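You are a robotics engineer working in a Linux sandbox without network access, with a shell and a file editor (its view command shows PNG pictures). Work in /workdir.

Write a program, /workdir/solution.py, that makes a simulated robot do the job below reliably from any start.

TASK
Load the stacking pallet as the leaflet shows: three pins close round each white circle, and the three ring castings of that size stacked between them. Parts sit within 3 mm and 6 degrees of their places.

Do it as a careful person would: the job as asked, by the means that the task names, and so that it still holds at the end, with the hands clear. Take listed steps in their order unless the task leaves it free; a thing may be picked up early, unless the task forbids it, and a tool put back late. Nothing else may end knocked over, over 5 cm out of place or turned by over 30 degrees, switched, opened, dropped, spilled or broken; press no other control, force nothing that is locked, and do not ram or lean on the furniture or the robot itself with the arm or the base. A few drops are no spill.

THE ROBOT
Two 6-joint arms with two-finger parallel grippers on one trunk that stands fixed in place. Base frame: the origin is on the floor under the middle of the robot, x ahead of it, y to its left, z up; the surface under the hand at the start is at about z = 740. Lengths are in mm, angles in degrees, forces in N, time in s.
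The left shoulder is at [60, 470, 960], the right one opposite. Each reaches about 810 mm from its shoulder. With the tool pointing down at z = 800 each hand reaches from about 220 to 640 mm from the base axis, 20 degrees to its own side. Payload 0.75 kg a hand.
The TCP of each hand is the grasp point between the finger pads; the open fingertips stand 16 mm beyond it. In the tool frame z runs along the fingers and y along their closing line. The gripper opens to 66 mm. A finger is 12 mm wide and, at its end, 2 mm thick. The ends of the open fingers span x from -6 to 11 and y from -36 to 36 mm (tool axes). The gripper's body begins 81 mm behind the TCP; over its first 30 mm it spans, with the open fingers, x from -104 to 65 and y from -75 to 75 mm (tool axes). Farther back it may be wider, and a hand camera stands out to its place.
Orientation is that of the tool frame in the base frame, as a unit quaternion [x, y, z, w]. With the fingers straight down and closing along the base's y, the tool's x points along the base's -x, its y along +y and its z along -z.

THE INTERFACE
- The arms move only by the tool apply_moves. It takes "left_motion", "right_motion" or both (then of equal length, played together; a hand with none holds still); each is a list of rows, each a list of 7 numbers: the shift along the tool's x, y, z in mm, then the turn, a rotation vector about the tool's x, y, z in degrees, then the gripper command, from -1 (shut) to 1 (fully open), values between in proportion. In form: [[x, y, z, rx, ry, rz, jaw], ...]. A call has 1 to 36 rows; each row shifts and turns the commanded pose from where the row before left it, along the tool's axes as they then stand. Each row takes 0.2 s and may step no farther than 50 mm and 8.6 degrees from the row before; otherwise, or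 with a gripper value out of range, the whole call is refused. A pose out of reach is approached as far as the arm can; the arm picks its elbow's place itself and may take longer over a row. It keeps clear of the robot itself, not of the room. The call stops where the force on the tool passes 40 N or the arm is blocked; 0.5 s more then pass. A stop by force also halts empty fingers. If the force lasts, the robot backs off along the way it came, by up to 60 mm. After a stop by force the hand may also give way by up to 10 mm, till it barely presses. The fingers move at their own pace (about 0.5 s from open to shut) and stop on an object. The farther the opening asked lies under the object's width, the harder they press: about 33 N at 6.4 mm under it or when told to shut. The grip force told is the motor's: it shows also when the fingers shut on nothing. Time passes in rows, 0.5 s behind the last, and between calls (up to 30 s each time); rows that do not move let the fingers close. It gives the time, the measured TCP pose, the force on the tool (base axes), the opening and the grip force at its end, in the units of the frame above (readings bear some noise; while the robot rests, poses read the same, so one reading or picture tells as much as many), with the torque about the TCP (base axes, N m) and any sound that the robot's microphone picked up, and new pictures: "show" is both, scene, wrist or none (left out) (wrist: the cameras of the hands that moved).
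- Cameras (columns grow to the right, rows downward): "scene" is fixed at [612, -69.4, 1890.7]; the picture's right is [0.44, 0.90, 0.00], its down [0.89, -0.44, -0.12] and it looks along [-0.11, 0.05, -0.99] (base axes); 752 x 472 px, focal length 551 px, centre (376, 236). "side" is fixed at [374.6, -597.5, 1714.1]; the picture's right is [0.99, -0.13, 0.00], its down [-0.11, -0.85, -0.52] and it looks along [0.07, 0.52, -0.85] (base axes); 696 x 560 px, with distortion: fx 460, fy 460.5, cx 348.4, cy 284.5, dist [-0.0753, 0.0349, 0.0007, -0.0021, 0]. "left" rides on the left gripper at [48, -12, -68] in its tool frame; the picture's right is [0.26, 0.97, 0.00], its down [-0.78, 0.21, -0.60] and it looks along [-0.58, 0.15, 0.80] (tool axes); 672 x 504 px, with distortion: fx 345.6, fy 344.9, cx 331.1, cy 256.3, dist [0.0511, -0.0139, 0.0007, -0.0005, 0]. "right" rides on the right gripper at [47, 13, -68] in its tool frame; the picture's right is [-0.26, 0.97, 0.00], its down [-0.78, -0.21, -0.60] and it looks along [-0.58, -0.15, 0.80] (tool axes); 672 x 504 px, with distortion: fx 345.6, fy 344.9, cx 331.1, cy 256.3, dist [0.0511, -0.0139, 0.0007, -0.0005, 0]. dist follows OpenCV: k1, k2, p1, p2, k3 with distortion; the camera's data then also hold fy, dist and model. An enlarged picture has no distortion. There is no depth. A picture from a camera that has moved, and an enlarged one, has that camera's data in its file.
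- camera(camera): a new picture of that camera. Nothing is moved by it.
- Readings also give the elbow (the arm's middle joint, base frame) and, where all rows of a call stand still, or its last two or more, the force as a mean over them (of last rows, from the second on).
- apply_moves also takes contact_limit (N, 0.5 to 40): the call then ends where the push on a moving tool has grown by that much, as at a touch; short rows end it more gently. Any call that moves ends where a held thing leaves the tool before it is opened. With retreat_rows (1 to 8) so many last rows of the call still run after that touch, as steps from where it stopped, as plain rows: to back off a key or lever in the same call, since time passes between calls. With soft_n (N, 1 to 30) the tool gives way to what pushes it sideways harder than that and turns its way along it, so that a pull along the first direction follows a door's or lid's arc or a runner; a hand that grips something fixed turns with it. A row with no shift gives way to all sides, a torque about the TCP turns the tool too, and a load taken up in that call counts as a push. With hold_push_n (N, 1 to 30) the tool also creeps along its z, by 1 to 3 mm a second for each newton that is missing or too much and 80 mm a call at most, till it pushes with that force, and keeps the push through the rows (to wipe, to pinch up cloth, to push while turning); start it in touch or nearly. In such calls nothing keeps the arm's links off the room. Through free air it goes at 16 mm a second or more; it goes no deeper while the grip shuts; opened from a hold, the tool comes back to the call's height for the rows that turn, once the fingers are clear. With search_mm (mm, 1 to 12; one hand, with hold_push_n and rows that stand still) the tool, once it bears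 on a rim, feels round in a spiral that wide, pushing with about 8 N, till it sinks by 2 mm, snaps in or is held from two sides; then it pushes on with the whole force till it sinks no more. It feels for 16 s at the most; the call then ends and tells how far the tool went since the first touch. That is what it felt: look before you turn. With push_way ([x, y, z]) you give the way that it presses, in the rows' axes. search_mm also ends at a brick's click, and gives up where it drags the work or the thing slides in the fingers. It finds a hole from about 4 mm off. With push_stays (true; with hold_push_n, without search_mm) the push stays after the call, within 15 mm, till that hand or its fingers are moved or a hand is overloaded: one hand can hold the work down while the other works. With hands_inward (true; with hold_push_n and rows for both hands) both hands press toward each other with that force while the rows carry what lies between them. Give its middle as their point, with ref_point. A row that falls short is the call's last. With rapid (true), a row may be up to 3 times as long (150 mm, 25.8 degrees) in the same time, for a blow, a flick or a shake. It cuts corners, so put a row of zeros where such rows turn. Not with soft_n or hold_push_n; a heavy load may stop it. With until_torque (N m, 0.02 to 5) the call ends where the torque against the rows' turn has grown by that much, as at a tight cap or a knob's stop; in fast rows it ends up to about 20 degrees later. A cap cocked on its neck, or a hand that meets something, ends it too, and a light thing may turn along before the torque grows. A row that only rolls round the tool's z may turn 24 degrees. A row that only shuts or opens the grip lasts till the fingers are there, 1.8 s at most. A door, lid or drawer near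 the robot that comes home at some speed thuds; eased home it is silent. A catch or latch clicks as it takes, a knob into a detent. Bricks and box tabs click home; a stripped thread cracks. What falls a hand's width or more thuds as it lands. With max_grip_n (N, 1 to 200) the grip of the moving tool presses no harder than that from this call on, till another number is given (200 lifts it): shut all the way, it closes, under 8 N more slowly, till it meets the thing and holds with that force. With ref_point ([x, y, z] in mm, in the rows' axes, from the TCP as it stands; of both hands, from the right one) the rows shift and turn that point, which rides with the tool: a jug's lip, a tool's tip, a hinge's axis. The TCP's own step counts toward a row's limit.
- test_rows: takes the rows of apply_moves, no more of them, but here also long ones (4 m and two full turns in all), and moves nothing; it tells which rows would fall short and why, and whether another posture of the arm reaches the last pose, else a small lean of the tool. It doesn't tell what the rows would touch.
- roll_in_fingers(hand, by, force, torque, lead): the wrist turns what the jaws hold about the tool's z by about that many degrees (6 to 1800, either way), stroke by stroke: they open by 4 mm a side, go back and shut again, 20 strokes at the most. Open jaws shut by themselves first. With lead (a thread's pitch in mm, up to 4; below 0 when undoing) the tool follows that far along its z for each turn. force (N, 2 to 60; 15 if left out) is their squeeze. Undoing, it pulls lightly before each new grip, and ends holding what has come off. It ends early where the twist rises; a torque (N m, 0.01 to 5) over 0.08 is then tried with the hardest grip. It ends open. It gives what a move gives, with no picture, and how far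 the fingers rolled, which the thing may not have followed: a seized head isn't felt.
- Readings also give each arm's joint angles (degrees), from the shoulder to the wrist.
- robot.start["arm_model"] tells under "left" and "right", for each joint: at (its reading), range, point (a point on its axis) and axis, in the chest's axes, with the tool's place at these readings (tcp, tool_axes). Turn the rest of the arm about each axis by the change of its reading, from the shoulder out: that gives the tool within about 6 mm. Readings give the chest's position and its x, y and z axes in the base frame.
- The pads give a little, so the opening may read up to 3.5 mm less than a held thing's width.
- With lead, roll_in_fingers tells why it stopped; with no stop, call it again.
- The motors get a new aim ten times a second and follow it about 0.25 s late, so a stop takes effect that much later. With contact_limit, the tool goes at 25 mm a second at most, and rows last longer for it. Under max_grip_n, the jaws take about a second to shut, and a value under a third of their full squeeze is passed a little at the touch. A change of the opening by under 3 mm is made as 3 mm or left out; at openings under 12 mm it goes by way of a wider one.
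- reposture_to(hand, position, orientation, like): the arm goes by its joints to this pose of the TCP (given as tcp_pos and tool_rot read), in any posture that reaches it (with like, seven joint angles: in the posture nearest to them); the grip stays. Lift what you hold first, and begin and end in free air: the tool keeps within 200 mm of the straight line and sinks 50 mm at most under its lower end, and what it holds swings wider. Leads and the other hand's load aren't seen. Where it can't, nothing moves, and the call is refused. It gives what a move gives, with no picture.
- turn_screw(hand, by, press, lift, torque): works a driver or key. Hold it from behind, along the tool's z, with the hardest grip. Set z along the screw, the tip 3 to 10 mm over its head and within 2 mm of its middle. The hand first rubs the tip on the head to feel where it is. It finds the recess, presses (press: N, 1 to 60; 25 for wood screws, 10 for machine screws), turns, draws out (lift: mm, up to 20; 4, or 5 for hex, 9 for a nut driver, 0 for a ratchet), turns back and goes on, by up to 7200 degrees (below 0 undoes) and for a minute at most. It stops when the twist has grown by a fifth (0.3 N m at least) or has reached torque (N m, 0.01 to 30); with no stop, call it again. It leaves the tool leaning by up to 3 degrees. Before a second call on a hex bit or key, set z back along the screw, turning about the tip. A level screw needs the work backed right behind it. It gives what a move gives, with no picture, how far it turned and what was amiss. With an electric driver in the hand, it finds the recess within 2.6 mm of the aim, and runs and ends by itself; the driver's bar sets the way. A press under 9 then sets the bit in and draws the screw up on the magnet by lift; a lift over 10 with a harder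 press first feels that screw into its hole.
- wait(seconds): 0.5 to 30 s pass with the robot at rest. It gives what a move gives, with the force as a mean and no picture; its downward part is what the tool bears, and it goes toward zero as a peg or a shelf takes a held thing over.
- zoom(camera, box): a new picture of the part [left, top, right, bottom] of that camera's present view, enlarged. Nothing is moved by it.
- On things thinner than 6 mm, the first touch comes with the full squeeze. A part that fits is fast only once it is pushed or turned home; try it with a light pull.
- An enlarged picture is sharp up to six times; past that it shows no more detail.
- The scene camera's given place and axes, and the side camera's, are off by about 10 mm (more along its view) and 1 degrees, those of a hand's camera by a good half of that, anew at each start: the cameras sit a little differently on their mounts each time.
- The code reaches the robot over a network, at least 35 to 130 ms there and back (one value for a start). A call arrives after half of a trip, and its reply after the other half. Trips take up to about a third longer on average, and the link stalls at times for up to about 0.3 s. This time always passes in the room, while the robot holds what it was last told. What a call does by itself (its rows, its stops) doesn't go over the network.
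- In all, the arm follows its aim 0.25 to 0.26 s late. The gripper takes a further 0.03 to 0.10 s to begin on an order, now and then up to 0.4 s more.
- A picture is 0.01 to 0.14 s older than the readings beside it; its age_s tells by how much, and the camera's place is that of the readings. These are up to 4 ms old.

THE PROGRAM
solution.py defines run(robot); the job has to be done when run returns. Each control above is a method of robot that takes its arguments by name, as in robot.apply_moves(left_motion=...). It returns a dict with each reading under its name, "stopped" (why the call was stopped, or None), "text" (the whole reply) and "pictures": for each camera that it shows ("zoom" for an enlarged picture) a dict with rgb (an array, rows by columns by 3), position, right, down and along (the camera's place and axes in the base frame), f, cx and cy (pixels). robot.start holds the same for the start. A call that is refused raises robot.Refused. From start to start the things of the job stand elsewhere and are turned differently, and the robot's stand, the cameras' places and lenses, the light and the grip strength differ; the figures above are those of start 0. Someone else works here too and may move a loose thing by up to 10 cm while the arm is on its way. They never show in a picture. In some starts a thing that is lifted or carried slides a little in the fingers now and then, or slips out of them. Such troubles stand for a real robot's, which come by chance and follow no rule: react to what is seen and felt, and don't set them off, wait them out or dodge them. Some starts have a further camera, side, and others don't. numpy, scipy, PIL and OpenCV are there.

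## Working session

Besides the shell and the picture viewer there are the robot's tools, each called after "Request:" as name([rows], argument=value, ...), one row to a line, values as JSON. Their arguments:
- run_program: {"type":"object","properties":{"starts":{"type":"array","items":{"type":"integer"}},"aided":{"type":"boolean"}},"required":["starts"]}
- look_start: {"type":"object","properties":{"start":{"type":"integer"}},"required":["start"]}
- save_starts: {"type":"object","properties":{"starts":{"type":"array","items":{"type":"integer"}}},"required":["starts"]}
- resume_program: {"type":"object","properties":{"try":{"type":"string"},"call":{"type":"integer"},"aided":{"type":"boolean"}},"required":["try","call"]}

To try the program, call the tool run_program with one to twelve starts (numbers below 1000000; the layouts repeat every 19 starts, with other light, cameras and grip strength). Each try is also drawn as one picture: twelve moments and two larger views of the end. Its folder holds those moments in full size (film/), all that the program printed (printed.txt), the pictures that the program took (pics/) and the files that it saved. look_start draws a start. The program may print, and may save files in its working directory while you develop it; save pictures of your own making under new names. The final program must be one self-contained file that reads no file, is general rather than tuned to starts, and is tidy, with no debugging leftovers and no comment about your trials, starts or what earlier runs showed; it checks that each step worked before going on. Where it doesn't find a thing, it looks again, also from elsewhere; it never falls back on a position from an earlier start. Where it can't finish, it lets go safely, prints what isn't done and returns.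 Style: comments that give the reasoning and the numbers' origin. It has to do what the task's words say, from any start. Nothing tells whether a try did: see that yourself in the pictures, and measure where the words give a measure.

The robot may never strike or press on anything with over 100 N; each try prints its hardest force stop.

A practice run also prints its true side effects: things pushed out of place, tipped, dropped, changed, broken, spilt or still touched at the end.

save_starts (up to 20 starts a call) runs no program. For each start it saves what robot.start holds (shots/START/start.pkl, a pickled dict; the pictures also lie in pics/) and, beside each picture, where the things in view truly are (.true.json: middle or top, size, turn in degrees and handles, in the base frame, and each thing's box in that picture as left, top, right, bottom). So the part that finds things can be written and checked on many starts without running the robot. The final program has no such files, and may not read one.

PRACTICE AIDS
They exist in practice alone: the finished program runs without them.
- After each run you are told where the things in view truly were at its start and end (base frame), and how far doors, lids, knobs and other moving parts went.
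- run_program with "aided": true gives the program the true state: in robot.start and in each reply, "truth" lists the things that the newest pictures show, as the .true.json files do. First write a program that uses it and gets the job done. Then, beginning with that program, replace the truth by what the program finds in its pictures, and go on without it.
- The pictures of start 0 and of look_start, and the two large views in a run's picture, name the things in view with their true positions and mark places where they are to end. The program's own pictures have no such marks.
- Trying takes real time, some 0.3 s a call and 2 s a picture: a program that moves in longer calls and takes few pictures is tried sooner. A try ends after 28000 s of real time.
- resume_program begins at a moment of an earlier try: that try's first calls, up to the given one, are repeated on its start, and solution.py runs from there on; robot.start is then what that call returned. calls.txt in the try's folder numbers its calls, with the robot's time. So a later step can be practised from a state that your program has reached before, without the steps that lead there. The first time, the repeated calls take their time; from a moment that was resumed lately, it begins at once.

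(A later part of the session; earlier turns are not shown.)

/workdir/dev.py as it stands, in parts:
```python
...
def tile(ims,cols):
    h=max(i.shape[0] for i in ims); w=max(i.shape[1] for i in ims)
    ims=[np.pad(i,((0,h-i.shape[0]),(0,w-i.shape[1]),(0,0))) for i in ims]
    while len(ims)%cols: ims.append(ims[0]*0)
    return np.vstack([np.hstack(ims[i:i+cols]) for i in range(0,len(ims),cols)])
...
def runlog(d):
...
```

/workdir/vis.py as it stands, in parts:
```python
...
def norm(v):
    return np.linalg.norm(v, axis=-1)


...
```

Request:
run_program(starts=[1,3,4,7,8,9], aided=true)

```text
start 1: the program ran to its end; ended at 563 s after 265 calls; force stops 0; side effects: none; picture: runs/019_start1/film.png
truly, at the start (base frame, mm): locating pin middle [452.0, -223.0, 781.0], turned -82.0 degrees; locating pin middle [459.0, -267.0, 781.0], turned -82.0 degrees; locating pin middle [465.0, -310.0, 781.0], turned -82.0 degrees; locating pin middle [496.0, -217.0, 781.0], turned -82.0 degrees; locating pin middle [502.0, -261.0, 781.0], turned -82.0 degrees; locating pin middle [508.0, -304.0, 781.0], turned -82.0 degrees; locating pin middle [540.0, -211.0, 781.0], turned -82.0 degrees; locating pin middle [546.0, -254.0, 781.0], turned -82.0 degrees; locating pin middle [552.0, -298.0, 781.0], turned -82.0 degrees; large ring casting middle [436.0, 231.0, 748.0], turned -90.0 degrees; large ring casting middle [580.0, 385.0, 748.0], turned -50.0 degrees; large ring casting middle [464.0, -443.0, 748.0], turned -102.0 degrees; medium ring casting middle [329.0, 381.0, 748.0], turned -76.0 degrees; medium ring casting middle [546.0, 243.0, 748.0], turned -38.0 degrees; medium ring casting middle [650.0, -405.0, 748.0], turned -37.0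 degrees; small ring casting middle [751.0, 392.0, 748.0], turned -85.0 degrees
truly, at the end (base frame, mm): locating pin middle [495.0, -18.0, 771.0], turned 160.0 degrees; locating pin middle [498.0, -234.0, 769.0], turned 112.0 degrees; locating pin middle [475.0, 26.0, 799.0], turned -1.0 degrees; locating pin middle [383.0, 35.0, 747.0], turned 127.0 degrees; locating pin middle [499.0, -261.0, 781.0], turned -74.0 degrees; locating pin middle [506.0, -306.0, 781.0], turned -83.0 degrees; locating pin middle [535.0, -211.0, 781.0], turned -89.0 degrees; locating pin middle [570.0, 112.0, 784.0], turned -5.0 degrees; locating pin middle [550.0, -298.0, 781.0], turned -79.0 degrees; large ring casting middle [436.0, 231.0, 748.0], turned -90.0 degrees; large ring casting middle [580.0, 385.0, 748.0], turned -50.0 degrees; large ring casting middle [464.0, -443.0, 748.0], turned -102.0 degrees; medium ring casting middle [329.0, 381.0, 748.0], turned -76.0 degrees; medium ring casting middle [546.0, 243.0, 748.0], turned -38.0 degrees; medium ring casting middle [650.0, -405.0, 748.0], turned -37.0 degrees; small ring casting middle [751.0, 392.0, 748.0], turned -85.0 degrees

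  lifted 12.7 12.7 32.9
  held 68 0.86 [ 0.7 -1.4] [-0.2 -0.2 -0.5]
  held 68 0.87 [ 0.  -0.5] [-0.4 -0.2 -0. ]
  pallet True 314 0.88 [-0.1  0.1 -0.1] [ 0.3  0.6 -0.3]
  held 66 0.85 [-0.2  0.1] [-0.   0.1  0.3]
  pallet True 161 0.87 [-0.1 -0.1  0.1] [ 0.4  0.  -0.3]
  feel [-0.   0.3 -6.9]
  push [  0.4   0.3 -15.6]
  pallet True 171 0.92 [ 0.  -0.1 -0. ] [-0.1  0.  -0.1]
  pin 58 0.83 [-0.  -0.2] [ 0.1  0.1 -0.1]
plan pin Site(kind='pallet', at=1) direct inf whole 2.5 right tilt 24 block 0 -> pallet 12
  block 78 0.92 [0.] [-0.4 -0.4]
  block 33 0.87 [0.] [0. 0.]
  pin 58 0.83 [-0.   0.5] [ 0.7  0.2 -0.3]
  grip at [ 0.6 -0.7 -0.7]
  lifted 12.7 12.7 32.7
  held 50 0.88 [ 0.1 -0.9] [-0.4  0.1 -0. ]
  held 50 0.88 [-0.4  0. ] [ 0.5 -0.  -0.6]
  pallet True 366 0.82 [ 0.1 -0.  -0.2] [ 0.2 -0.6  0.7]
  held 53 0.93 [-0.  -0.1] [ 0.3 -0.2 -0.8]
  pallet True 236 0.75 [-0.1 -0.  -0. ] [-0.2  0.1 -0.1]
  feel [ 1.5 -0.4 -3.9]
  push [  0.9  -0.7 -17.6]
  pallet True 281 0.81 [-0.  0.  0.] [-0.3  0.  -0.2]
  pin 54 0.77 [0.2 0.2] [ 0.7 -0.1 -2.1]
plan pin Site(kind='pallet', at=1) direct 0.2 whole 0.2 left tilt 27 pallet 12 -> pallet 1
  pallet True 443 0.93 [ 0.1 -0.1 -0.1] [-0.4 -0.5  0.4]
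  pallet True 313 0.9 [-0.  0.  0.] [-0.   0.2  0.2]
  pin 51 0.73 [0.1 0.1] [ 0.3 -0.  -1. ]
  grip at [-0.  -1.5  0.8]
  lifted 12.7 12.7 33.2
  held 61 0.76 [ 0.5 -0.7] [ 0.2 -0.1 -0.4]
DROP from pallet [475.2  28.9 868.2] up 87 side 32 [([495.0, -18.0, 771.0], 160.0, 90), ([498.0, -234.0, 769.0], 112.0, 90), ([383.0, 35.0, 747.0], 127.0, 90)] 9
plan pin Site(kind='pallet', at=1) direct inf whole 2.4 right tilt 24 block 3 -> pallet 12
  block 62 0.97 [0.4] [-0.1  1.4]
  block 49 0.98 [0.] [-0. -0.]
  pin 53 0.76 [ 0.1 -0.2] [ 1.1  1.  -1.7]
  grip at [-0.9  0.  -1.3]
  lifted 12.7 12.7 33.2
  held 52 0.93 [ 0.3 -0.8] [ 0.3 -0.1 -0.8]
DROP from block [ 506.4 -302.1  854.4] up 76 side 0 [([495.0, -18.0, 771.0], 160.0, 90), ([498.0, -234.0, 769.0], 112.0, 90), ([383.0, 35.0, 747.0], 127.0, 90)] 9
plan pin Site(kind='pallet', at=1) direct inf whole 2.4 right tilt 24 block 6 -> pallet 12
  block 69 0.93 [0.2] [0.4 0.1]
  block 25 0.96 [-0.1] [ 0. -0.]
  pin 57 0.81 [-0.3  0.1] [ 0.2  0.6 -0.3]
  grip at [-0.8 -1.4  1.1]
  lifted 12.7 12.7 33.1
  held 50 0.88 [-0.2 -0.7] [0.1 0.3 0.3]
DROP from block [ 548.2 -295.1  821.7] up 45 side 0 [([495.0, -18.0, 771.0], 160.0, 90), ([498.0, -234.0, 769.0], 112.0, 90), ([383.0, 35.0, 747.0], 127.0, 90)] 9
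TROUBLE no pin is to be seen

start 3: the program ran to its end; ended at 491 s after 227 calls; force stops 0; side effects: none; picture: runs/019_start3/film.png
truly, at the start (base frame, mm): locating pin middle [302.0, -293.0, 781.0], turned -65.0 degrees; locating pin middle [320.0, -333.0, 781.0], turned -65.0 degrees; locating pin middle [338.0, -373.0, 781.0], turned -65.0 degrees; locating pin middle [342.0, -275.0, 781.0], turned -65.0 degrees; locating pin middle [360.0, -315.0, 781.0], turned -65.0 degrees; locating pin middle [378.0, -355.0, 781.0], turned -65.0 degrees; locating pin middle [382.0, -257.0, 781.0], turned -65.0 degrees; locating pin middle [400.0, -297.0, 781.0], turned -65.0 degrees; locating pin middle [418.0, -337.0, 781.0], turned -65.0 degrees; large ring casting middle [413.0, 155.0, 748.0], turned -82.0 degrees; large ring casting middle [580.0, 285.0, 748.0], turned -50.0 degrees; large ring casting middle [443.0, -524.0, 748.0], turned 16.0 degrees; medium ring casting middle [406.0, 274.0, 748.0], turned -99.0 degrees; medium ring casting middle [594.0, 138.0, 748.0], turned 98.0 degrees; medium ring casting middle [593.0, -533.0, 748.0], turned -22.0 degrees; small ring casting middle [730.0, 266.0, 748.0], turned -72.0 degrees
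truly, at the end (base frame, mm): locating pin middle [287.0, -231.0, 747.0], turned 19.0 degrees; locating pin middle [412.0, -56.0, 747.0], turned 52.0 degrees; locating pin middle [570.0, 12.0, 784.0], turned 88.0 degrees; locating pin middle [461.0, 12.0, 784.0], turned 12.0 degrees; locating pin middle [357.0, -317.0, 781.0], turned -60.0 degrees; locating pin middle [495.0, -31.0, 784.0], turned 25.0 degrees; locating pin middle [495.0, 55.0, 784.0], turned -4.0 degrees; locating pin middle [403.0, -280.0, 797.0], turned -65.0 degrees; locating pin middle [564.0, -106.0, 784.0], turned 15.0 degrees; large ring casting middle [413.0, 155.0, 748.0], turned -82.0 degrees; large ring casting middle [580.0, 285.0, 748.0], turned -50.0 degrees; large ring casting middle [443.0, -524.0, 748.0], turned 16.0 degrees; medium ring casting middle [406.0, 274.0, 748.0], turned -99.0 degrees; medium ring casting middle [594.0, 138.0, 748.0], turned 98.0 degrees; medium ring casting middle [593.0, -533.0, 748.0], turned -22.0 degrees; small ring casting middle [730.0, 266.0, 748.0], turned -72.0 degrees
=2) direct 0.6 whole 0.6 right tilt 24 block 1 -> pallet 2
  block 79 0.93 [0.4] [-1.4 -0.7]
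  block 39 1.0 [0.] [0.  0.1]
  pin 62 0.89 [-0.2  0.1] [ 0.7 -0.2 -1. ]
  grip at [ 0.6 -0.6  0.1]
  lifted 12.8 12.8 32.9
  held 65 0.81 [ 0.8 -0.8] [ 0.2 -0.3 -0.2]
DROP from block [ 348.5 -271.5  863.8] up 83 side 75 [([309.0, -241.0, 758.0], -92.0, 67)] 9
plan pin Site(kind='pallet', at=2) direct 0.4 whole 0.4 right tilt 24 block 4 -> pallet 2
  block 85 0.92 [-0.] [-0.5 -0.8]
  block 40 0.85 [0.] [0.1 0.2]
  pin 56 0.8 [-0.2  0.2] [ 0.6 -0.3 -1. ]
  grip at [-0.3  0.5 -0.2]
  lifted 12.8 12.8 33.0
  held 69 0.87 [-0.3 -0.4] [ 0.5  0.1 -0.9]
DROP from block [ 351.2 -319.2  830.6] up 52 side 0 [([287.0, -231.0, 747.0], 19.0, 90), ([412.0, -56.0, 747.0], 52.0, 90)] 9
plan pin Site(kind='pallet', at=2) direct 0.3 whole 0.3 right tilt 27 block 7 -> pallet 2
  block 78 0.93 [0.2] [-0.7 -0.8]
  block 29 0.91 [0.] [0.1 0.1]
  pin 65 0.93 [-0.2  0.5] [ 0.2  0.3 -0.4]
  grip at [ 0.2 -0.8 -0.1]
  lifted 12.8 12.8 32.7
  held 66 0.81 [ 0.7 -0.3] [-0.4 -0.4 -0. ]
DROP from block [ 397.  -281.8  877.2] up 99 side 21 [([287.0, -231.0, 747.0], 19.0, 90), ([412.0, -56.0, 747.0], 52.0, 90)] 9
plan pin Site(kind='pallet', at=2) direct 0.5 whole 0.5 right tilt 27 block 3 -> pallet 2
  block 86 0.9 [0.] [-1.2 -0.9]
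  block 35 1.0 [0.] [0.  0.1]
  pin 57 0.81 [-0.4  0.3] [ 0.6  0.2 -0.5]
  grip at [ 0.2 -0.1 -0. ]
  lifted 12.8 12.8 32.9
  held 70 0.88 [ 0.7 -0. ] [ 0.4 -0.3 -0.4]
  held 71 0.89 [-0.3 -0.4] [ 0.3 -0.  -0.2]
  pallet True 270 0.86 [ 0.1 -0.2 -0.1] [-2.4  2.   1.1]
  held 65 0.8 [0.1 0.3] [ 0.4 -0.1 -0.1]
  pallet True 178 0.76 [-0. -0. -0.] [0.3 0.4 0.2]
  feel [ 1.1  0.4 -6.1]
  push [  1.   -0.1 -17. ]
  pallet True 188 0.81 [ 0.1 -0.   0. ] [-0.1 -0.3 -0. ]
  pin 53 0.76 [-0.  -0.2] [ 0.5  0.6 -1.4]
plan pin Site(kind='pallet', at=3) direct 0.3 whole 0.3 right tilt 27 block 6 -> pallet 3
  block 93 0.89 [-0.3] [0.2 1.2]
  block 35 1.0 [0.1] [0.  0.1]
  pin 66 0.94 [-0.3  0.7] [ 0.9 -0.2 -0.8]
  grip at [-0.2  0.  -1.5]
  lifted 12.8 12.8 32.9
  held 68 0.86 [ 0.3 -0.4] [ 0.4 -0.2  0.1]
  held 66 0.84 [-0.1 -0.4] [-0.3  0.1  0. ]
  pallet True 217 0.88 [-0.1 -0.  -0.1] [-0.5  1.   0.2]
  held 68 0.86 [ 0.  -0.1] [-0.  -0.  -0.1]
  pallet True 152 0.84 [ 0.1 -0.1 -0. ] [ 0.6 -0.2 -0.3]
  feel [ 0.2 -0.3 -5.6]
  push [  1.1  -0.2 -15.9]
  pallet True 151 0.88 [-0.  -0.  -0.1] [-0.1 -0.3 -0.1]
  pin 61 0.87 [-0.1 -0.3] [ 0.3  0.1 -0.5]
TROUBLE no pin is to be seen

start 4: the program ran to its end; ended at 650 s after 298 calls; force stops 0; side effects: nest pin on the floor; picture: runs/019_start4/film.png
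truly, at the start (base frame, mm): locating pin middle [422.0, -195.0, 781.0], turned -108.0 degrees; locating pin middle [409.0, -237.0, 781.0], turned -108.0 degrees; locating pin middle [395.0, -279.0, 781.0], turned -108.0 degrees; locating pin middle [464.0, -208.0, 781.0], turned -108.0 degrees; locating pin middle [451.0, -250.0, 781.0], turned -108.0 degrees; locating pin middle [437.0, -292.0, 781.0], turned -108.0 degrees; locating pin middle [506.0, -222.0, 781.0], turned -108.0 degrees; locating pin middle [493.0, -264.0, 781.0], turned -108.0 degrees; locating pin middle [479.0, -306.0, 781.0], turned -108.0 degrees; large ring casting middle [330.0, 204.0, 748.0], turned 51.0 degrees; large ring casting middle [577.0, 429.0, 748.0], turned -56.0 degrees; large ring casting middle [448.0, -424.0, 748.0], turned -3.0 degrees; medium ring casting middle [350.0, 369.0, 748.0], turned -119.0 degrees; medium ring casting middle [501.0, 295.0, 748.0], turned -60.0 degrees; medium ring casting middle [671.0, -428.0, 748.0], turned -149.0 degrees; small ring casting middle [724.0, 399.0, 748.0], turned -116.0 degrees
truly, at the end (base frame, mm): locating pin middle [-57.0, -191.0, 53.0], turned 41.0 degrees; locating pin middle [570.0, 112.0, 784.0], turned -144.0 degrees; locating pin middle [564.0, -6.0, 784.0], turned -148.0 degrees; locating pin middle [434.0, 471.0, 7.0], turned -33.0 degrees; locating pin middle [456.0, -175.0, 799.0], turned -108.0 degrees; locating pin middle [323.0, 30.0, 747.0], turned 179.0 degrees; locating pin middle [480.0, 54.0, 799.0], turned -136.0 degrees; locating pin middle [495.0, 155.0, 784.0], turned -77.0 degrees; locating pin middle [495.0, 68.0, 784.0], turned -123.0 degrees; large ring casting middle [330.0, 204.0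, 748.0], turned 51.0 degrees; large ring casting middle [577.0, 429.0, 748.0], turned -56.0 degrees; large ring casting middle [448.0, -424.0, 748.0], turned -3.0 degrees; medium ring casting middle [350.0, 369.0, 748.0], turned -119.0 degrees; medium ring casting middle [501.0, 295.0, 748.0], turned -60.0 degrees; medium ring casting middle [671.0, -428.0, 748.0], turned -149.0 degrees; small ring casting middle [724.0, 399.0, 748.0], turned -116.0 degrees
 57 0.81 [-0.5 -0.2] [ 0.1  1.3 -1.2]
  grip at [ 0.8 -0.5  0.4]
  lifted 12.9 12.9 32.7
  held 59 0.83 [ 0.5 -0.4] [ 0.2 -0.1  0.3]
  held 54 0.76 [-0.1  0.1] [ 0.2 -0.1 -0.1]
  pallet True 376 0.84 [ 0.  -0.2  0. ] [0.  0.3 0.3]
  held 60 0.85 [0.1 0.2] [ 0.1 -0.1 -0.1]
  pallet True 275 0.83 [-0.   0.1  0. ] [-0.2 -0.1 -0.2]
  feel [ 0.6 -0.7 -8.5]
  push [  1.4  -0.3 -16.4]
  pallet True 334 0.84 [-0. -0. -0.] [ 0.1 -0.2 -0. ]
  pin 55 0.79 [-0.1  0.2] [ 0.8  0.2 -1.6]
plan pin Site(kind='pallet', at=1) direct 0.2 whole 0.2 left tilt 27 pallet 12 -> pallet 1
  pallet True 416 0.87 [ 0. -0. -0.] [-0.1 -0.1 -0. ]
  pallet True 326 0.9 [-0.  0. -0.] [ 0.1  0.1 -0. ]
  pin 59 0.84 [ 0.  -0.1] [ 0.5 -0.4 -1.3]
  grip at [-0.1 -0.9  1. ]
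  lifted 12.6 12.6 33.1
  held 66 0.78 [ 0.5 -0.4] [ 0.5 -0.  -0.4]
  held 70 0.82 [-0.1 -0.2] [-0.   0.1 -0.4]
  pallet True 218 0.88 [-0.2  0.5  0.1] [0.8 0.9 0.7]
  held 66 0.78 [-0.1  0.2] [ 0.1 -0.  -0. ]
  pallet True 127 0.91 [-0.1 -0.  -0.1] [-0.  -0.1 -0.3]
  feel [ 0.3 -0.2 -6.7]
  push [  1.3  -0.3 -16.4]
  pallet True 163 0.92 [-0.1 -0.1  0. ] [-0.3  0.  -0.1]
  pin 60 0.86 [-0.1  0.4] [ 0.3 -0.2 -0.6]
plan pin Site(kind='pallet', at=2) direct 1.6 whole 1.6 right tilt 39 block 6 -> pallet 2
  block 57 1.0 [-0.2] [ 0.5 -1.3]
  block 26 1.0 [0.] [-0.   0.2]
  pin 64 0.97 [-0.3 -0.4] [ 0.3  1.3 -0.3]
  grip at [-0.3  0.1 -1.4]
  lifted 12.9 12.9 33.2
  held 56 0.92 [-1.2 -2.1] [-0.4  0.4 -0.3]
  held 58 0.95 [0.4 0.6] [ 0.3 -0.2  0.2]
  pallet True 245 0.86 [-0.   0.1  0.1] [-0.7  0.4  0. ]
  held 27 0.44 [-0.2 -0.1] [ 0.1  0.  -0.2]
  pallet True 136 0.76 [ 0. -0. -0.] [ 0.5 -0.2  0.5]
  feel [ 1.1 -0.2 -3.4]
  push [  1.5  -0.6 -16.2]
  pallet True 149 0.87 [ 0. -0. -0.] [-0.  -0.1  0.1]
  pin 32 0.54 [-0.1  0. ] [ 0.4  0.1 -0.8]
plan pin Site(kind='pallet', at=3) direct 2.1 whole 2.1 right tilt 36 block 0 -> pallet 3
  block 42 1.0 [-0.5] [-0.6 -0.8]
  block 52 0.98 [0.] [-0.  -0.1]
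  pin 57 0.85 [ 0.7 -0. ] [ 1.2  1.1 -1.3]
  grip at [-0.4  0.3 -0.6]
  lifted 12.9 12.6 33.0
  held 57 0.92 [-1.3 -2.5] [-0.   0.6 -0.5]
  held 58 0.94 [0.2 0.4] [ 0.3 -0.1 -0.1]
  pallet True 195 0.9 [-0.1  0.   0. ] [ 0.7  0.2 -0.3]
  held 58 0.94 [0.1 0.1] [ 0.1 -0.1 -0. ]
  pallet True 120 0.76 [ 0.2 -0.  -0. ] [ 0.7 -0.1 -0.4]
  feel [ 0.6 -0.7 -3.2]
  feel [ 0.5 -0.8 -5.8]
  push [  1.   -0.8 -15.8]
  pallet False 105 0.81 [ 0.   0.  -0.1] [-0.1 -0.1 -0.1]
  pin 57 0.88 [-0.2  0.1] [ 0.4 -0.2  0. ]
TROUBLE no pin is to be seen

start 7: the program ran to its end; ended at 638 s after 276 calls; force stops 0; side effects: none; picture: runs/019_start7/film.png
truly, at the start (base frame, mm): locating pin middle [424.0, -244.0, 781.0], turned -123.0 degrees; locating pin middle [400.0, -281.0, 781.0], turned -123.0 degrees; locating pin middle [376.0, -318.0, 781.0], turned -123.0 degrees; locating pin middle [461.0, -268.0, 781.0], turned -123.0 degrees; locating pin middle [437.0, -305.0, 781.0], turned -123.0 degrees; locating pin middle [413.0, -342.0, 781.0], turned -123.0 degrees; locating pin middle [498.0, -291.0, 781.0], turned -123.0 degrees; locating pin middle [474.0, -328.0, 781.0], turned -123.0 degrees; locating pin middle [450.0, -366.0, 781.0], turned -123.0 degrees; large ring casting middle [410.0, 176.0, 748.0], turned -111.0 degrees; large ring casting middle [579.0, 355.0, 748.0], turned -46.0 degrees; large ring casting middle [449.0, -465.0, 748.0], turned 7.0 degrees; medium ring casting middle [455.0, 375.0, 748.0], turned -102.0 degrees; medium ring casting middle [555.0, 198.0, 748.0], turned -44.0 degrees; medium ring casting middle [597.0, -458.0, 748.0], turned -20.0 degrees; small ring casting middle [749.0, 341.0, 748.0], turned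 -112.0 degrees
truly, at the end (base frame, mm): locating pin middle [136.0, -65.0, 747.0], turned -178.0 degrees; locating pin middle [398.0, -280.0, 781.0], turned -119.0 degrees; locating pin middle [500.0, -10.0, 771.0], turned -112.0 degrees; locating pin middle [570.0, 62.0, 784.0], turned -58.0 degrees; locating pin middle [435.0, -305.0, 781.0], turned -123.0 degrees; locating pin middle [396.0, -147.0, 747.0], turned 110.0 degrees; locating pin middle [460.0, -93.0, 771.0], turned -2.0 degrees; locating pin middle [472.0, -329.0, 781.0], turned -123.0 degrees; locating pin middle [448.0, -366.0, 781.0], turned -114.0 degrees; large ring casting middle [410.0, 176.0, 748.0], turned -111.0 degrees; large ring casting middle [579.0, 355.0, 748.0], turned -46.0 degrees; large ring casting middle [449.0, -465.0, 748.0], turned 7.0 degrees; medium ring casting middle [455.0, 375.0, 748.0], turned -102.0 degrees; medium ring casting middle [555.0, 198.0, 748.0], turned -44.0 degrees; medium ring casting middle [597.0, -458.0, 748.0], turned -20.0 degrees; small ring casting middle [749.0, 341.0, 748.0], turned -112.0 degrees
[ 0.1 -0.   0. ] [-0.2 -0.1 -0.5]
  pin 15 0.21 [-0.3 -0.6] [0.2 0.4 1. ]
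NOT SEEN IN PLACE
plan pin Site(kind='pallet', at=1) direct 0.6 whole 0.6 left tilt 39 pallet 12 -> pallet 1
  pallet True 409 0.86 [ 0.  0. -0.] [0.  0.  0.2]
  pallet True 314 0.91 [-0.1  0.   0. ] [ 0.   0.1 -0.1]
  pin 8 0.13 [-0.1  0.7] [ 0.4  0.1 -0.4]
TROUBLE the pin in the pallet is not where it was
  survey 0.78 [(0, 582.0, 352.0), (1, 458.0, 372.0), (2, 753.0, 338.0), (2, 680.0, 170.0), (2, 583.0, -330.0), (1, 599.0, -462.0), (1, 558.0, 194.0), (0, 413.0, 172.0), (0, 451.0, -468.0)]
plan pin Site(kind='pallet', at=1) direct 0.6 whole 0.6 left tilt 39 pallet 12 -> pallet 1
  pallet True 402 0.86 [-0.  0.  0.] [-0.1 -0.1  0.1]
  pallet True 320 0.92 [-0.  -0.1 -0. ] [ 0.  -0.1 -0.2]
  pin 8 0.14 [-0.1  0.3] [ 0.1  0.1 -0.5]
TROUBLE the pin in the pallet is not where it was
  survey 0.78 [(1, 458.0, 372.0), (2, 753.0, 338.0), (2, 680.0, 169.0), (1, 599.0, -462.0), (2, 583.0, -330.0), (0, 582.0, 352.0), (1, 558.0, 194.0), (0, 413.0, 172.0), (0, 451.0, -468.0)]
plan pin Site(kind='pallet', at=1) direct 0.6 whole 0.6 left tilt 33 pallet 12 -> pallet 1
  pallet True 447 0.9 [-0.1 -0.   0. ] [-0.2  0.2  0.5]
  pallet True 328 0.91 [-0.1  0.  -0. ] [ 0.2  0.1 -0.1]
  pin 10 0.14 [-0.2 -0.2] [-0.4 -0.8  1.3]
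TROUBLE the pin in the pallet is not where it was
  survey 0.78 [(1, 458.0, 372.0), (1, 558.0, 194.0), (2, 753.0, 338.0), (2, 583.0, -330.0), (2, 679.0, 169.0), (0, 582.0, 352.0), (0, 413.0, 172.0), (1, 599.0, -462.0), (0, 451.0, -468.0)]
plan pin Site(kind='pallet', at=1) direct 0.6 whole 0.6 left tilt 33 pallet 12 -> pallet 1
  pallet True 441 0.89 [0.1 0.  0. ] [ 0.1 -0.2 -0.1]
  pallet True 332 0.9 [-0.  -0.  -0.1] [0.1 0.  0.1]
  pin 15 0.21 [ 0.1 -0.1] [-0.8 -0.7  3.4]
TROUBLE the pin in the pallet is not where it was
  survey 0.78 [(0, 413.0, 172.0), (1, 458.0, 372.0), (2, 753.0, 338.0), (2, 680.0, 169.0), (2, 583.0, -330.0), (1, 599.0, -462.0), (0, 582.0, 352.0), (1, 558.0, 194.0), (0, 451.0, -468.0)]
plan pin Site(kind='pallet', at=1) direct 0.6 whole 0.6 left tilt 33 pallet 12 -> pallet 1
  pallet True 445 0.9 [-0.  0.  0.] [0.1 0.1 0.1]
  pallet True 336 0.9 [-0.   0.1 -0. ] [-0.1  0.1  0. ]
  pin 12 0.18 [-0.6  0.8] [-0.4 -0.4  1.9]
TROUBLE the pin in the pallet is not where it was
  survey 0.78 [(1, 558.0, 194.0), (1, 458.0, 372.0), (2, 753.0, 338.0), (1, 599.0, -462.0), (2, 583.0, -330.0), (0, 582.0, 352.0), (2, 680.0, 169.0), (0, 413.0, 172.0), (0, 451.0, -468.0)]

start 8: the program ran to its end; ended at 444 s after 220 calls; force stops 0; side effects: none; picture: runs/019_start8/film.png
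truly, at the start (base frame, mm): locating pin middle [337.0, -213.0, 781.0], turned -63.0 degrees; locating pin middle [357.0, -253.0, 781.0], turned -63.0 degrees; locating pin middle [377.0, -292.0, 781.0], turned -63.0 degrees; locating pin middle [376.0, -193.0, 781.0], turned -63.0 degrees; locating pin middle [396.0, -232.0, 781.0], turned -63.0 degrees; locating pin middle [416.0, -272.0, 781.0], turned -63.0 degrees; locating pin middle [415.0, -173.0, 781.0], turned -63.0 degrees; locating pin middle [435.0, -212.0, 781.0], turned -63.0 degrees; locating pin middle [455.0, -251.0, 781.0], turned -63.0 degrees; large ring casting middle [352.0, 166.0, 748.0], turned -173.0 degrees; large ring casting middle [577.0, 427.0, 748.0], turned -44.0 degrees; large ring casting middle [438.0, -430.0, 748.0], turned 6.0 degrees; medium ring casting middle [330.0, 353.0, 748.0], turned -60.0 degrees; medium ring casting middle [501.0, 217.0, 748.0], turned -73.0 degrees; medium ring casting middle [662.0, -398.0, 748.0], turned -10.0 degrees; small ring casting middle [704.0, 414.0, 748.0], turned -64.0 degrees
truly, at the end (base frame, mm): locating pin middle [495.0, 155.0, 784.0], turned -29.0 degrees; locating pin middle [353.0, -256.0, 781.0], turned -66.0 degrees; locating pin middle [570.0, 112.0, 784.0], turned -69.0 degrees; locating pin middle [371.0, -197.0, 781.0], turned -57.0 degrees; locating pin middle [391.0, -235.0, 781.0], turned -60.0 degrees; locating pin middle [564.0, -6.0, 784.0], turned -88.0 degrees; locating pin middle [495.0, 69.0, 784.0], turned -4.0 degrees; locating pin middle [498.0, -44.0, 784.0], turned 4.0 degrees; locating pin middle [498.0, 32.0, 784.0], turned -90.0 degrees; large ring casting middle [352.0, 166.0, 748.0], turned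 -173.0 degrees; large ring casting middle [577.0, 427.0, 748.0], turned -44.0 degrees; large ring casting middle [438.0, -430.0, 748.0], turned 6.0 degrees; medium ring casting middle [330.0, 353.0, 748.0], turned -60.0 degrees; medium ring casting middle [501.0, 217.0, 748.0], turned -73.0 degrees; medium ring casting middle [662.0, -398.0, 748.0], turned -10.0 degrees; small ring casting middle [704.0, 414.0, 748.0], turned -64.0 degrees
 [0.7] [-1.2 -2. ]
  block 23 0.77 [-0.1] [-0.1  0.1]
  pin 61 0.9 [-0.1  0. ] [ 0.2  1.5 -0.5]
  grip at [ 0.1 -0.3 -0.5]
  lifted 12.8 12.8 31.1
  held 70 0.9 [ 0.2 -0.8] [ 0.4 -0.2  0.2]
  held 59 0.76 [-0.3  0.3] [0.  0.2 0. ]
  pallet True 152 0.7 [-0.2 -0.2  0. ] [0.3 0.4 0.2]
  held 65 0.83 [0.  0.1] [ 0.1 -0.  -0. ]
  pallet True 132 0.73 [0.1 0.2 0.1] [-0.3 -0.5 -0.5]
  feel [ 0.2 -0.1 -5.5]
  push [  0.5  -0.1 -15.6]
  pallet True 80 0.53 [0. 0. 0.] [0. 0. 0.]
  pin 63 0.93 [-0.4  0.4] [ 0.4  0.2 -0.1]
plan pin Site(kind='pallet', at=4) direct 1.3 whole 1.3 right tilt 33 block 1 -> pallet 4
  block 57 0.9 [-0.3] [0.5 1.7]
  block 29 1.0 [0.] [0. 0.]
  pin 56 0.8 [-0.3  0.7] [ 1.2  0.1 -1.2]
  grip at [ 0.6 -0.4 -0.5]
  lifted 12.8 12.8 30.8
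  held 71 0.84 [ 0.2 -0.5] [ 0.8 -0.2 -0. ]
DROP from block [ 352.2 -258.9  855.3] up 76 side 0 [] 9
plan pin Site(kind='pallet', at=4) direct 0.8 whole 0.8 right tilt 33 block 6 -> pallet 4
  block 56 0.81 [0.3] [-1.9 -2.2]
  block 19 1.0 [0.] [0. 0.]
  pin 58 0.83 [-0.4  0. ] [0.  0.5 0. ]
  grip at [ 0.5 -0.5 -0.1]
  lifted 12.8 12.8 31.0
  held 69 0.81 [-0.5 -2.7] [-0.8  0.3 -0.9]
  held 78 0.92 [0.7 2.6] [ 1.9 -0.6  0.8]
  pallet True 188 0.82 [ 0.1  0.  -0.1] [-0.1 -0.1 -0.3]
  held 71 0.83 [0.  0.3] [ 0.5 -0.  -0.1]
  pallet True 144 0.84 [ 0.  -0.1  0. ] [0.4 0.3 0.3]
  feel [ 0.7 -0.  -4.1]
  push [  1.3  -0.  -16.3]
  pallet True 144 0.84 [-0.  0. -0.] [-0.   0.2 -0.1]
  pin 56 0.85 [-0.2  0.1] [ 0.2  0.4 -1.1]
plan pin Site(kind='pallet', at=5) direct 0.2 whole 0.2 right tilt 24 block 4 -> pallet 5
  block 75 0.93 [-0.8] [-0.6  2.3]
  block 47 0.96 [-0.] [ 0. -0.]
  pin 54 0.77 [-1.6  0.8] [ 1.5  0.9 -1.3]
  grip at [0.4 3.4 2.9]
  lifted 12.9 12.8 31.1
  held 68 0.81 [-0.6 -0.3] [0.8 0.3 0.2]
DROP from block [ 389.7 -237.2  827.4] up 47 side 0 [] 9
plan pin Site(kind='pallet', at=5) direct 0.2 whole 0.2 right tilt 24 block 7 -> pallet 5
  block 81 0.86 [0.] [0.6 0.8]
  block 37 0.97 [0.] [-0.  -0.1]
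  pin 57 0.81 [-0.5  0.5] [ 0.7  0.3 -0.5]
  grip at [ 0.5 -0.1  0.2]
  lifted 12.8 12.8 30.6
  held 65 0.77 [ 0.1 -0.8] [ 0.2  0.2 -0.1]
  held 66 0.79 [0.  0.1] [ 0.7 -0.3 -0.7]
  pallet True 308 0.78 [ 0.2 -0.1  0. ] [ 0.  -0.7 -0.5]
  held 68 0.8 [0.1 0.6] [ 0.5 -0.1  0.2]
  pallet True 210 0.8 [-0.1 -0.1 -0.1] [0.5 0.  0.4]
  feel [ 0.4  0.1 -7.4]
  push [  0.7  -0.1 -16.6]
  pallet True 243 0.86 [-0. -0.  0.] [-0.1  0.  -0.2]
  pin 53 0.76 [-0.4 -0.1] [ 0.2  0.5 -1.2]
TROUBLE no pin is to be seen

start 9: the program ran to its end; ended at 372 s after 176 calls; force stops 0; side effects: none; picture: runs/019_start9/film.png
truly, at the start (base frame, mm): locating pin middle [318.0, -164.0, 781.0], turned -67.0 degrees; locating pin middle [336.0, -204.0, 781.0], turned -67.0 degrees; locating pin middle [353.0, -245.0, 781.0], turned -67.0 degrees; locating pin middle [359.0, -147.0, 781.0], turned -67.0 degrees; locating pin middle [376.0, -187.0, 781.0], turned -67.0 degrees; locating pin middle [394.0, -227.0, 781.0], turned -67.0 degrees; locating pin middle [399.0, -129.0, 781.0], turned -67.0 degrees; locating pin middle [417.0, -170.0, 781.0], turned -67.0 degrees; locating pin middle [434.0, -210.0, 781.0], turned -67.0 degrees; large ring casting middle [408.0, 264.0, 748.0], turned -116.0 degrees; large ring casting middle [575.0, 414.0, 748.0], turned -17.0 degrees; large ring casting middle [384.0, -369.0, 748.0], turned 12.0 degrees; medium ring casting middle [347.0, 390.0, 748.0], turned -100.0 degrees; medium ring casting middle [535.0, 245.0, 748.0], turned -20.0 degrees; medium ring casting middle [646.0, -385.0, 748.0], turned -123.0 degrees; small ring casting middle [714.0, 420.0, 748.0], turned -74.0 degrees
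truly, at the end (base frame, mm): locating pin middle [316.0, -164.0, 781.0], turned -62.0 degrees; locating pin middle [375.0, -166.0, 797.0], turned -68.0 degrees; locating pin middle [564.0, -6.0, 784.0], turned -17.0 degrees; locating pin middle [570.0, 112.0, 784.0], turned -18.0 degrees; locating pin middle [495.0, 69.0, 784.0], turned -17.0 degrees; locating pin middle [390.0, -228.0, 781.0], turned -72.0 degrees; locating pin middle [495.0, 155.0, 784.0], turned -110.0 degrees; locating pin middle [460.0, -121.0, 799.0], turned -66.0 degrees; locating pin middle [435.0, -193.0, 797.0], turned -67.0 degrees; large ring casting middle [408.0, 264.0, 748.0], turned -116.0 degrees; large ring casting middle [575.0, 414.0, 748.0], turned -17.0 degrees; large ring casting middle [384.0, -369.0, 748.0], turned 12.0 degrees; medium ring casting middle [347.0, 390.0, 748.0], turned -100.0 degrees; medium ring casting middle [535.0, 245.0, 748.0], turned -20.0 degrees; medium ring casting middle [646.0, -385.0, 748.0], turned -123.0 degrees; small ring casting middle [714.0, 420.0, 748.0], turned -74.0 degrees
ock 12 0.86   pin 46 0.92 [-0.1  0.4] [ 0.   0.5 -0.7]
  grip at [ 0.5 -0.3 -1.5]
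  lifted 12.8 12.7 27.3
  held 63 0.86 [ 0.8 -0.8] [-0.  -0.2 -0.3]
  held 60 0.82 [-0.2 -0.3] [-0.   0.  -0.1]
  pallet True 200 0.92 [-0.1 -0.  -0.1] [ 0.4  1.1 -0.6]
  held 62 0.85 [-0.  -0.1] [-0.1  0.   0. ]
  pallet True 120 0.88 [-0.2  0.  -0. ] [ 0.5 -0.2 -0.2]
  feel [-0.7  0.  -6.1]
  push [  0.    0.  -16.2]
  pallet True 132 0.88 [ 0.  -0.1  0. ] [-0.1 -0.1 -0.6]
  pin 37 0.79 [-0.   0.2] [ 0.2  0.3 -0.9]
plan pin Site(kind='pallet', at=3) direct 1.3 whole 1.3 right tilt 39 block 7 -> pallet 3
  block 41 0.98 [0.2] [-0.6  0.1]
  block 14 0.93   pin 42 0.88 [0.3 0.6] [ 0.1  0.2 -0.5]
  grip at [ 0.  -0.2 -1. ]
  lifted 12.8 12.8 28.4
  held 65 0.9 [0.5 0.3] [ 0.5 -0.3 -0.8]
DROP from block [ 457.8 -123.   859.5] up 81 side 70 [] 9
plan pin Site(kind='pallet', at=3) direct 2.4 whole 2.4 right tilt 36 block 1 -> pallet 3
  block 46 0.98 [-0.] [-0.8 -0.3]
  block 23 0.85 [0.] [0. 0.]
  pin 47 0.85 [-0.4 -0.3] [ 0.2  0.1 -0.3]
  grip at [ 1.4 -1.2 -0.1]
  lifted 12.7 12.7 28.1
  held 64 0.89 [0.9 0.7] [ 0.4 -0.4  0.2]
DROP from block [ 373.7 -169.5  877.5] up 99 side 59 [] 9
plan pin Site(kind='pallet', at=3) direct 2.6 whole 2.6 right tilt 36 block 0 -> pallet 3
  block 44 0.98 [0.3] [-0.7 -0.1]
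  block 7 1.0   pin 42 0.82 [-0.6  0.5] [0.2 1.1 0.1]
  grip at [ 0.5 -0.8  0.8]
  lifted 12.9 12.9 28.4
  held 63 0.88 [0.8 0.5] [ 0.2 -0.2 -0. ]
  held 57 0.77 [-0.  -0.3] [-0.1 -0.2 -0.1]
  pallet True 159 0.88 [-0.   0.1  0.1] [-0.6 -0.9  0.5]
  held 58 0.78 [-0.3 -0.3] [-0.4  0.3  0.1]
  pallet False 84 0.88 [ 0.1 -0.  -0.1] [ 0.1  0.4 -0.4]
  feel [ 0.  -0.4 -7.7]
  push [  2.3   0.1 -15.3]
  pallet False 88 0.89 [0.1 0.  0. ] [ 0.2 -0.1  0.1]
  pin 42 0.86 [-0.2  0.3] [ 0.2 -0.1 -0.1]
plan pin Site(kind='pallet', at=4) direct 1.1 whole 1.1 right tilt 33 block 3 -> pallet 4
  block 55 0.95 [-0.7] [-0.7 -0.5]
  block 15 1.0   pin 46 0.84 [-1.5  0.9] [ 0.5  1.7 -0.6]
  grip at [-0.4 -0.5 -0. ]
  lifted 12.7 12.7 27.6
  held 67 0.79 [ 0.9 -0.2] [-0.1 -0.2  0.1]
DROP from block [ 386.2 -234.2  848.5] up 68 side 0 [] 9
plan pin Site(kind='pallet', at=4) direct 0.8 whole 0.8 right tilt 36 block 6 -> pallet 4
  block 54 0.9 [-0.1] [ 0.1 -0.3]
  block 5 1.0   pin 49 0.92 [-1.2  1.5] [ 0.3  2.  -0.1]
  grip at [-0.6 -0.5 -0.4]
  lifted 12.9 12.9 27.7
  held 64 0.81 [ 0.6 -0.4] [-0.8 -0.3  0. ]
DROP from block [ 433.  -196.6  866.8] up 86 side 17 [] 9
TROUBLE no pin is to be seen
```

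```bash
cd /workdir && cat > t11.py <<'EOF'
from dev import *; import sys
for s in (1,3,4,7,8,9):
    d=f'runs/019_start{s}'
    L=runlog(d); prev=None
    drops=[l for l in open(d+'/printed.txt') if l.startswith('DROP')]
    for l,txt in zip([l for l in L if l['tag']=='dropfar'],drops):
        known=[p for n,p in l['things'] if n=='pin']
        new=[t for t in l['truth'] if not any(np.linalg.norm(np.array(t['centre'])-(p-[0,0,35.5]))<9 for p in known) and (prev is None or not any(np.linalg.norm(np.subtract(t['centre'],u['centre']))<4 for u in prev))]
        prev=[t for t in l['truth'] if not any(np.linalg.norm(np.array(t['centre'])-(p-[0,0,35.5]))<9 for p in known)]
        print(s,txt[10:txt.index('[(')].strip() if '[(' in txt else txt[10:-6],'->',[(t['centre'],t['tilt']) for t in new],len(l['truth']))
EOF
python3 t11.py
```

```text
1 pallet [484.7  19.1 862.6] up 89 side 31 -> [([474.0, -10.0, 771.0], 90)] 9
1 pallet [466.6  -1.1 832.9] up 55 side 0 -> [([495.0, -18.0, 771.0], 90), ([383.0, 35.0, 747.0], 90)] 9
1 block [ 537.4 -209.8  821.7] up 46 side 0 -> [([537.0, -211.0, 781.0], 2)] 9
1 block [ 456.9 -229.2  860. ] up 85 side 39 -> [([499.0, -234.0, 769.0], 90)] 9
1 block [ 497.  -260.9  851.1] up 76 side 0 -> [([499.0, -261.0, 781.0], 2)] 9
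1 pallet [475.2  28.9 868.2] up 87 side 32 -> [([475.0, 26.0, 799.0], 0)] 9
1 block [ 506.4 -302.1  854.4] up 76 side 0 -> [([506.0, -306.0, 781.0], 2)] 9
1 block [ 548.2 -295.1  821.7] up 45 side 0 -> [([550.0, -298.0, 781.0], 2)] 9
3 block [ 312.6 -261.7  858.7] up 80 side 38 -> [([310.0, -241.0, 758.0], 66)] 9
3 pallet [452.2  15.8 813. ] up 33 side 0 -> [([461.0, 12.0, 784.0], 0)] 9
3 block [ 348.5 -271.5  863.8] up 83 side 75 -> [([354.0, -270.0, 797.0], 0), ([495.0, 55.0, 784.0], 0)] 9
3 block [ 351.2 -319.2  830.6] up 52 side 0 -> [([287.0, -231.0, 747.0], 90), ([412.0, -56.0, 747.0], 90), ([358.0, -317.0, 781.0], 1)] 9
3 block [ 397.  -281.8  877.2] up 99 side 21 -> [([403.0, -279.0, 797.0], 0)] 9
4 block [ 424.5 -189.   828.9] up 52 side 0 -> [([-57.0, -191.0, 53.0], 90), ([409.0, -237.0, 781.0], 0), ([395.0, -279.0, 781.0], 0), ([464.0, -208.0, 781.0], 0), ([451.0, -250.0, 781.0], 0), ([437.0, -292.0, 781.0], 0), ([506.0, -222.0, 781.0], 0), ([493.0, -264.0, 781.0], 0), ([479.0, -306.0, 781.0], 0)] 9
4 pallet [471.9   8.6 857.9] up 83 side 5 -> [([434.0, 471.0, 7.0], 90)] 9
4 block [ 458.7 -166.5  860.7] up 82 side 77 -> [([456.0, -175.0, 799.0], 0)] 9
4 pallet [482.8  63.8 868.3] up 89 side 59 -> [([570.0, 112.0, 784.0], 0), ([480.0, 54.0, 799.0], 0)] 9
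4 pallet [468.1   5.4 832.4] up 53 side 0 -> [([452.0, 23.0, 771.0], 90)] 9
7 pallet [467.2 -60.  832.8] up 56 side 0 -> [([136.0, -65.0, 747.0], 90)] 9
7 block [ 399.2 -284.5  818.3] up 37 side 0 -> [([400.0, -281.0, 781.0], 2)] 9
7 pallet [468.9 -59.8 845.7] up 68 side 0 -> [([484.0, -51.0, 771.0], 90)] 9
7 pallet [466.6 -58.4 809.5] up 34 side 0 -> [([487.0, -43.0, 771.0], 90), ([462.0, -83.0, 771.0], 90)] 9
7 block [ 448.7 -367.2  857. ] up 79 side 0 -> [([449.0, -365.0, 781.0], 2)] 9
8 block [ 371.8 -193.7  845. ] up 64 side 0 -> [([374.0, -196.0, 781.0], 2)] 9
8 block [ 352.2 -258.9  855.3] up 76 side 0 -> [([355.0, -256.0, 781.0], 2)] 9
8 block [ 389.7 -237.2  827.4] up 47 side 0 -> [([392.0, -235.0, 781.0], 2)] 9
9 block [ 314.6 -165.5  808.5] up 34 side 0 -> [([319.0, -163.0, 781.0], 2)] 9
9 block [ 457.8 -123.   859.5] up 81 side 70 -> [([460.0, -121.0, 799.0], 0)] 9
9 block [ 373.7 -169.5  877.5] up 99 side 59 -> [([376.0, -166.0, 797.0], 0)] 9
9 block [ 386.2 -234.2  848.5] up 68 side 0 -> [([390.0, -228.0, 781.0], 2)] 9
9 block [ 433.  -196.6  866.8] up 86 side 17 -> [([435.0, -193.0, 797.0], 0)] 9
```

```bash
cd /workdir && cat > t12.py <<'EOF'
from dev import *; import sys
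ims=[]
for s,k in ((1,10),(3,6),(9,8),(7,6)):
    L=[l for l in runlog(f'runs/019_start{s}') if l['tag']=='dropzoom']
    ims.append(cv2.imread(L[k]['file']))
cv2.imwrite('v/a.png',tile(ims,2))
ims=[]
for s in (1,3,4,7):
    L=[l for l in runlog(f'runs/019_start{s}') if l['tag']=='drophand']
    ims+=[cv2.resize(cv2.imread(l['file']),None,fx=.6,fy=.6,interpolation=cv2.INTER_AREA) for l in L[1::2]]
cv2.imwrite('v/b.png',tile(ims,4))
EOF
python3 t12.py
```

```text
(no output)
```

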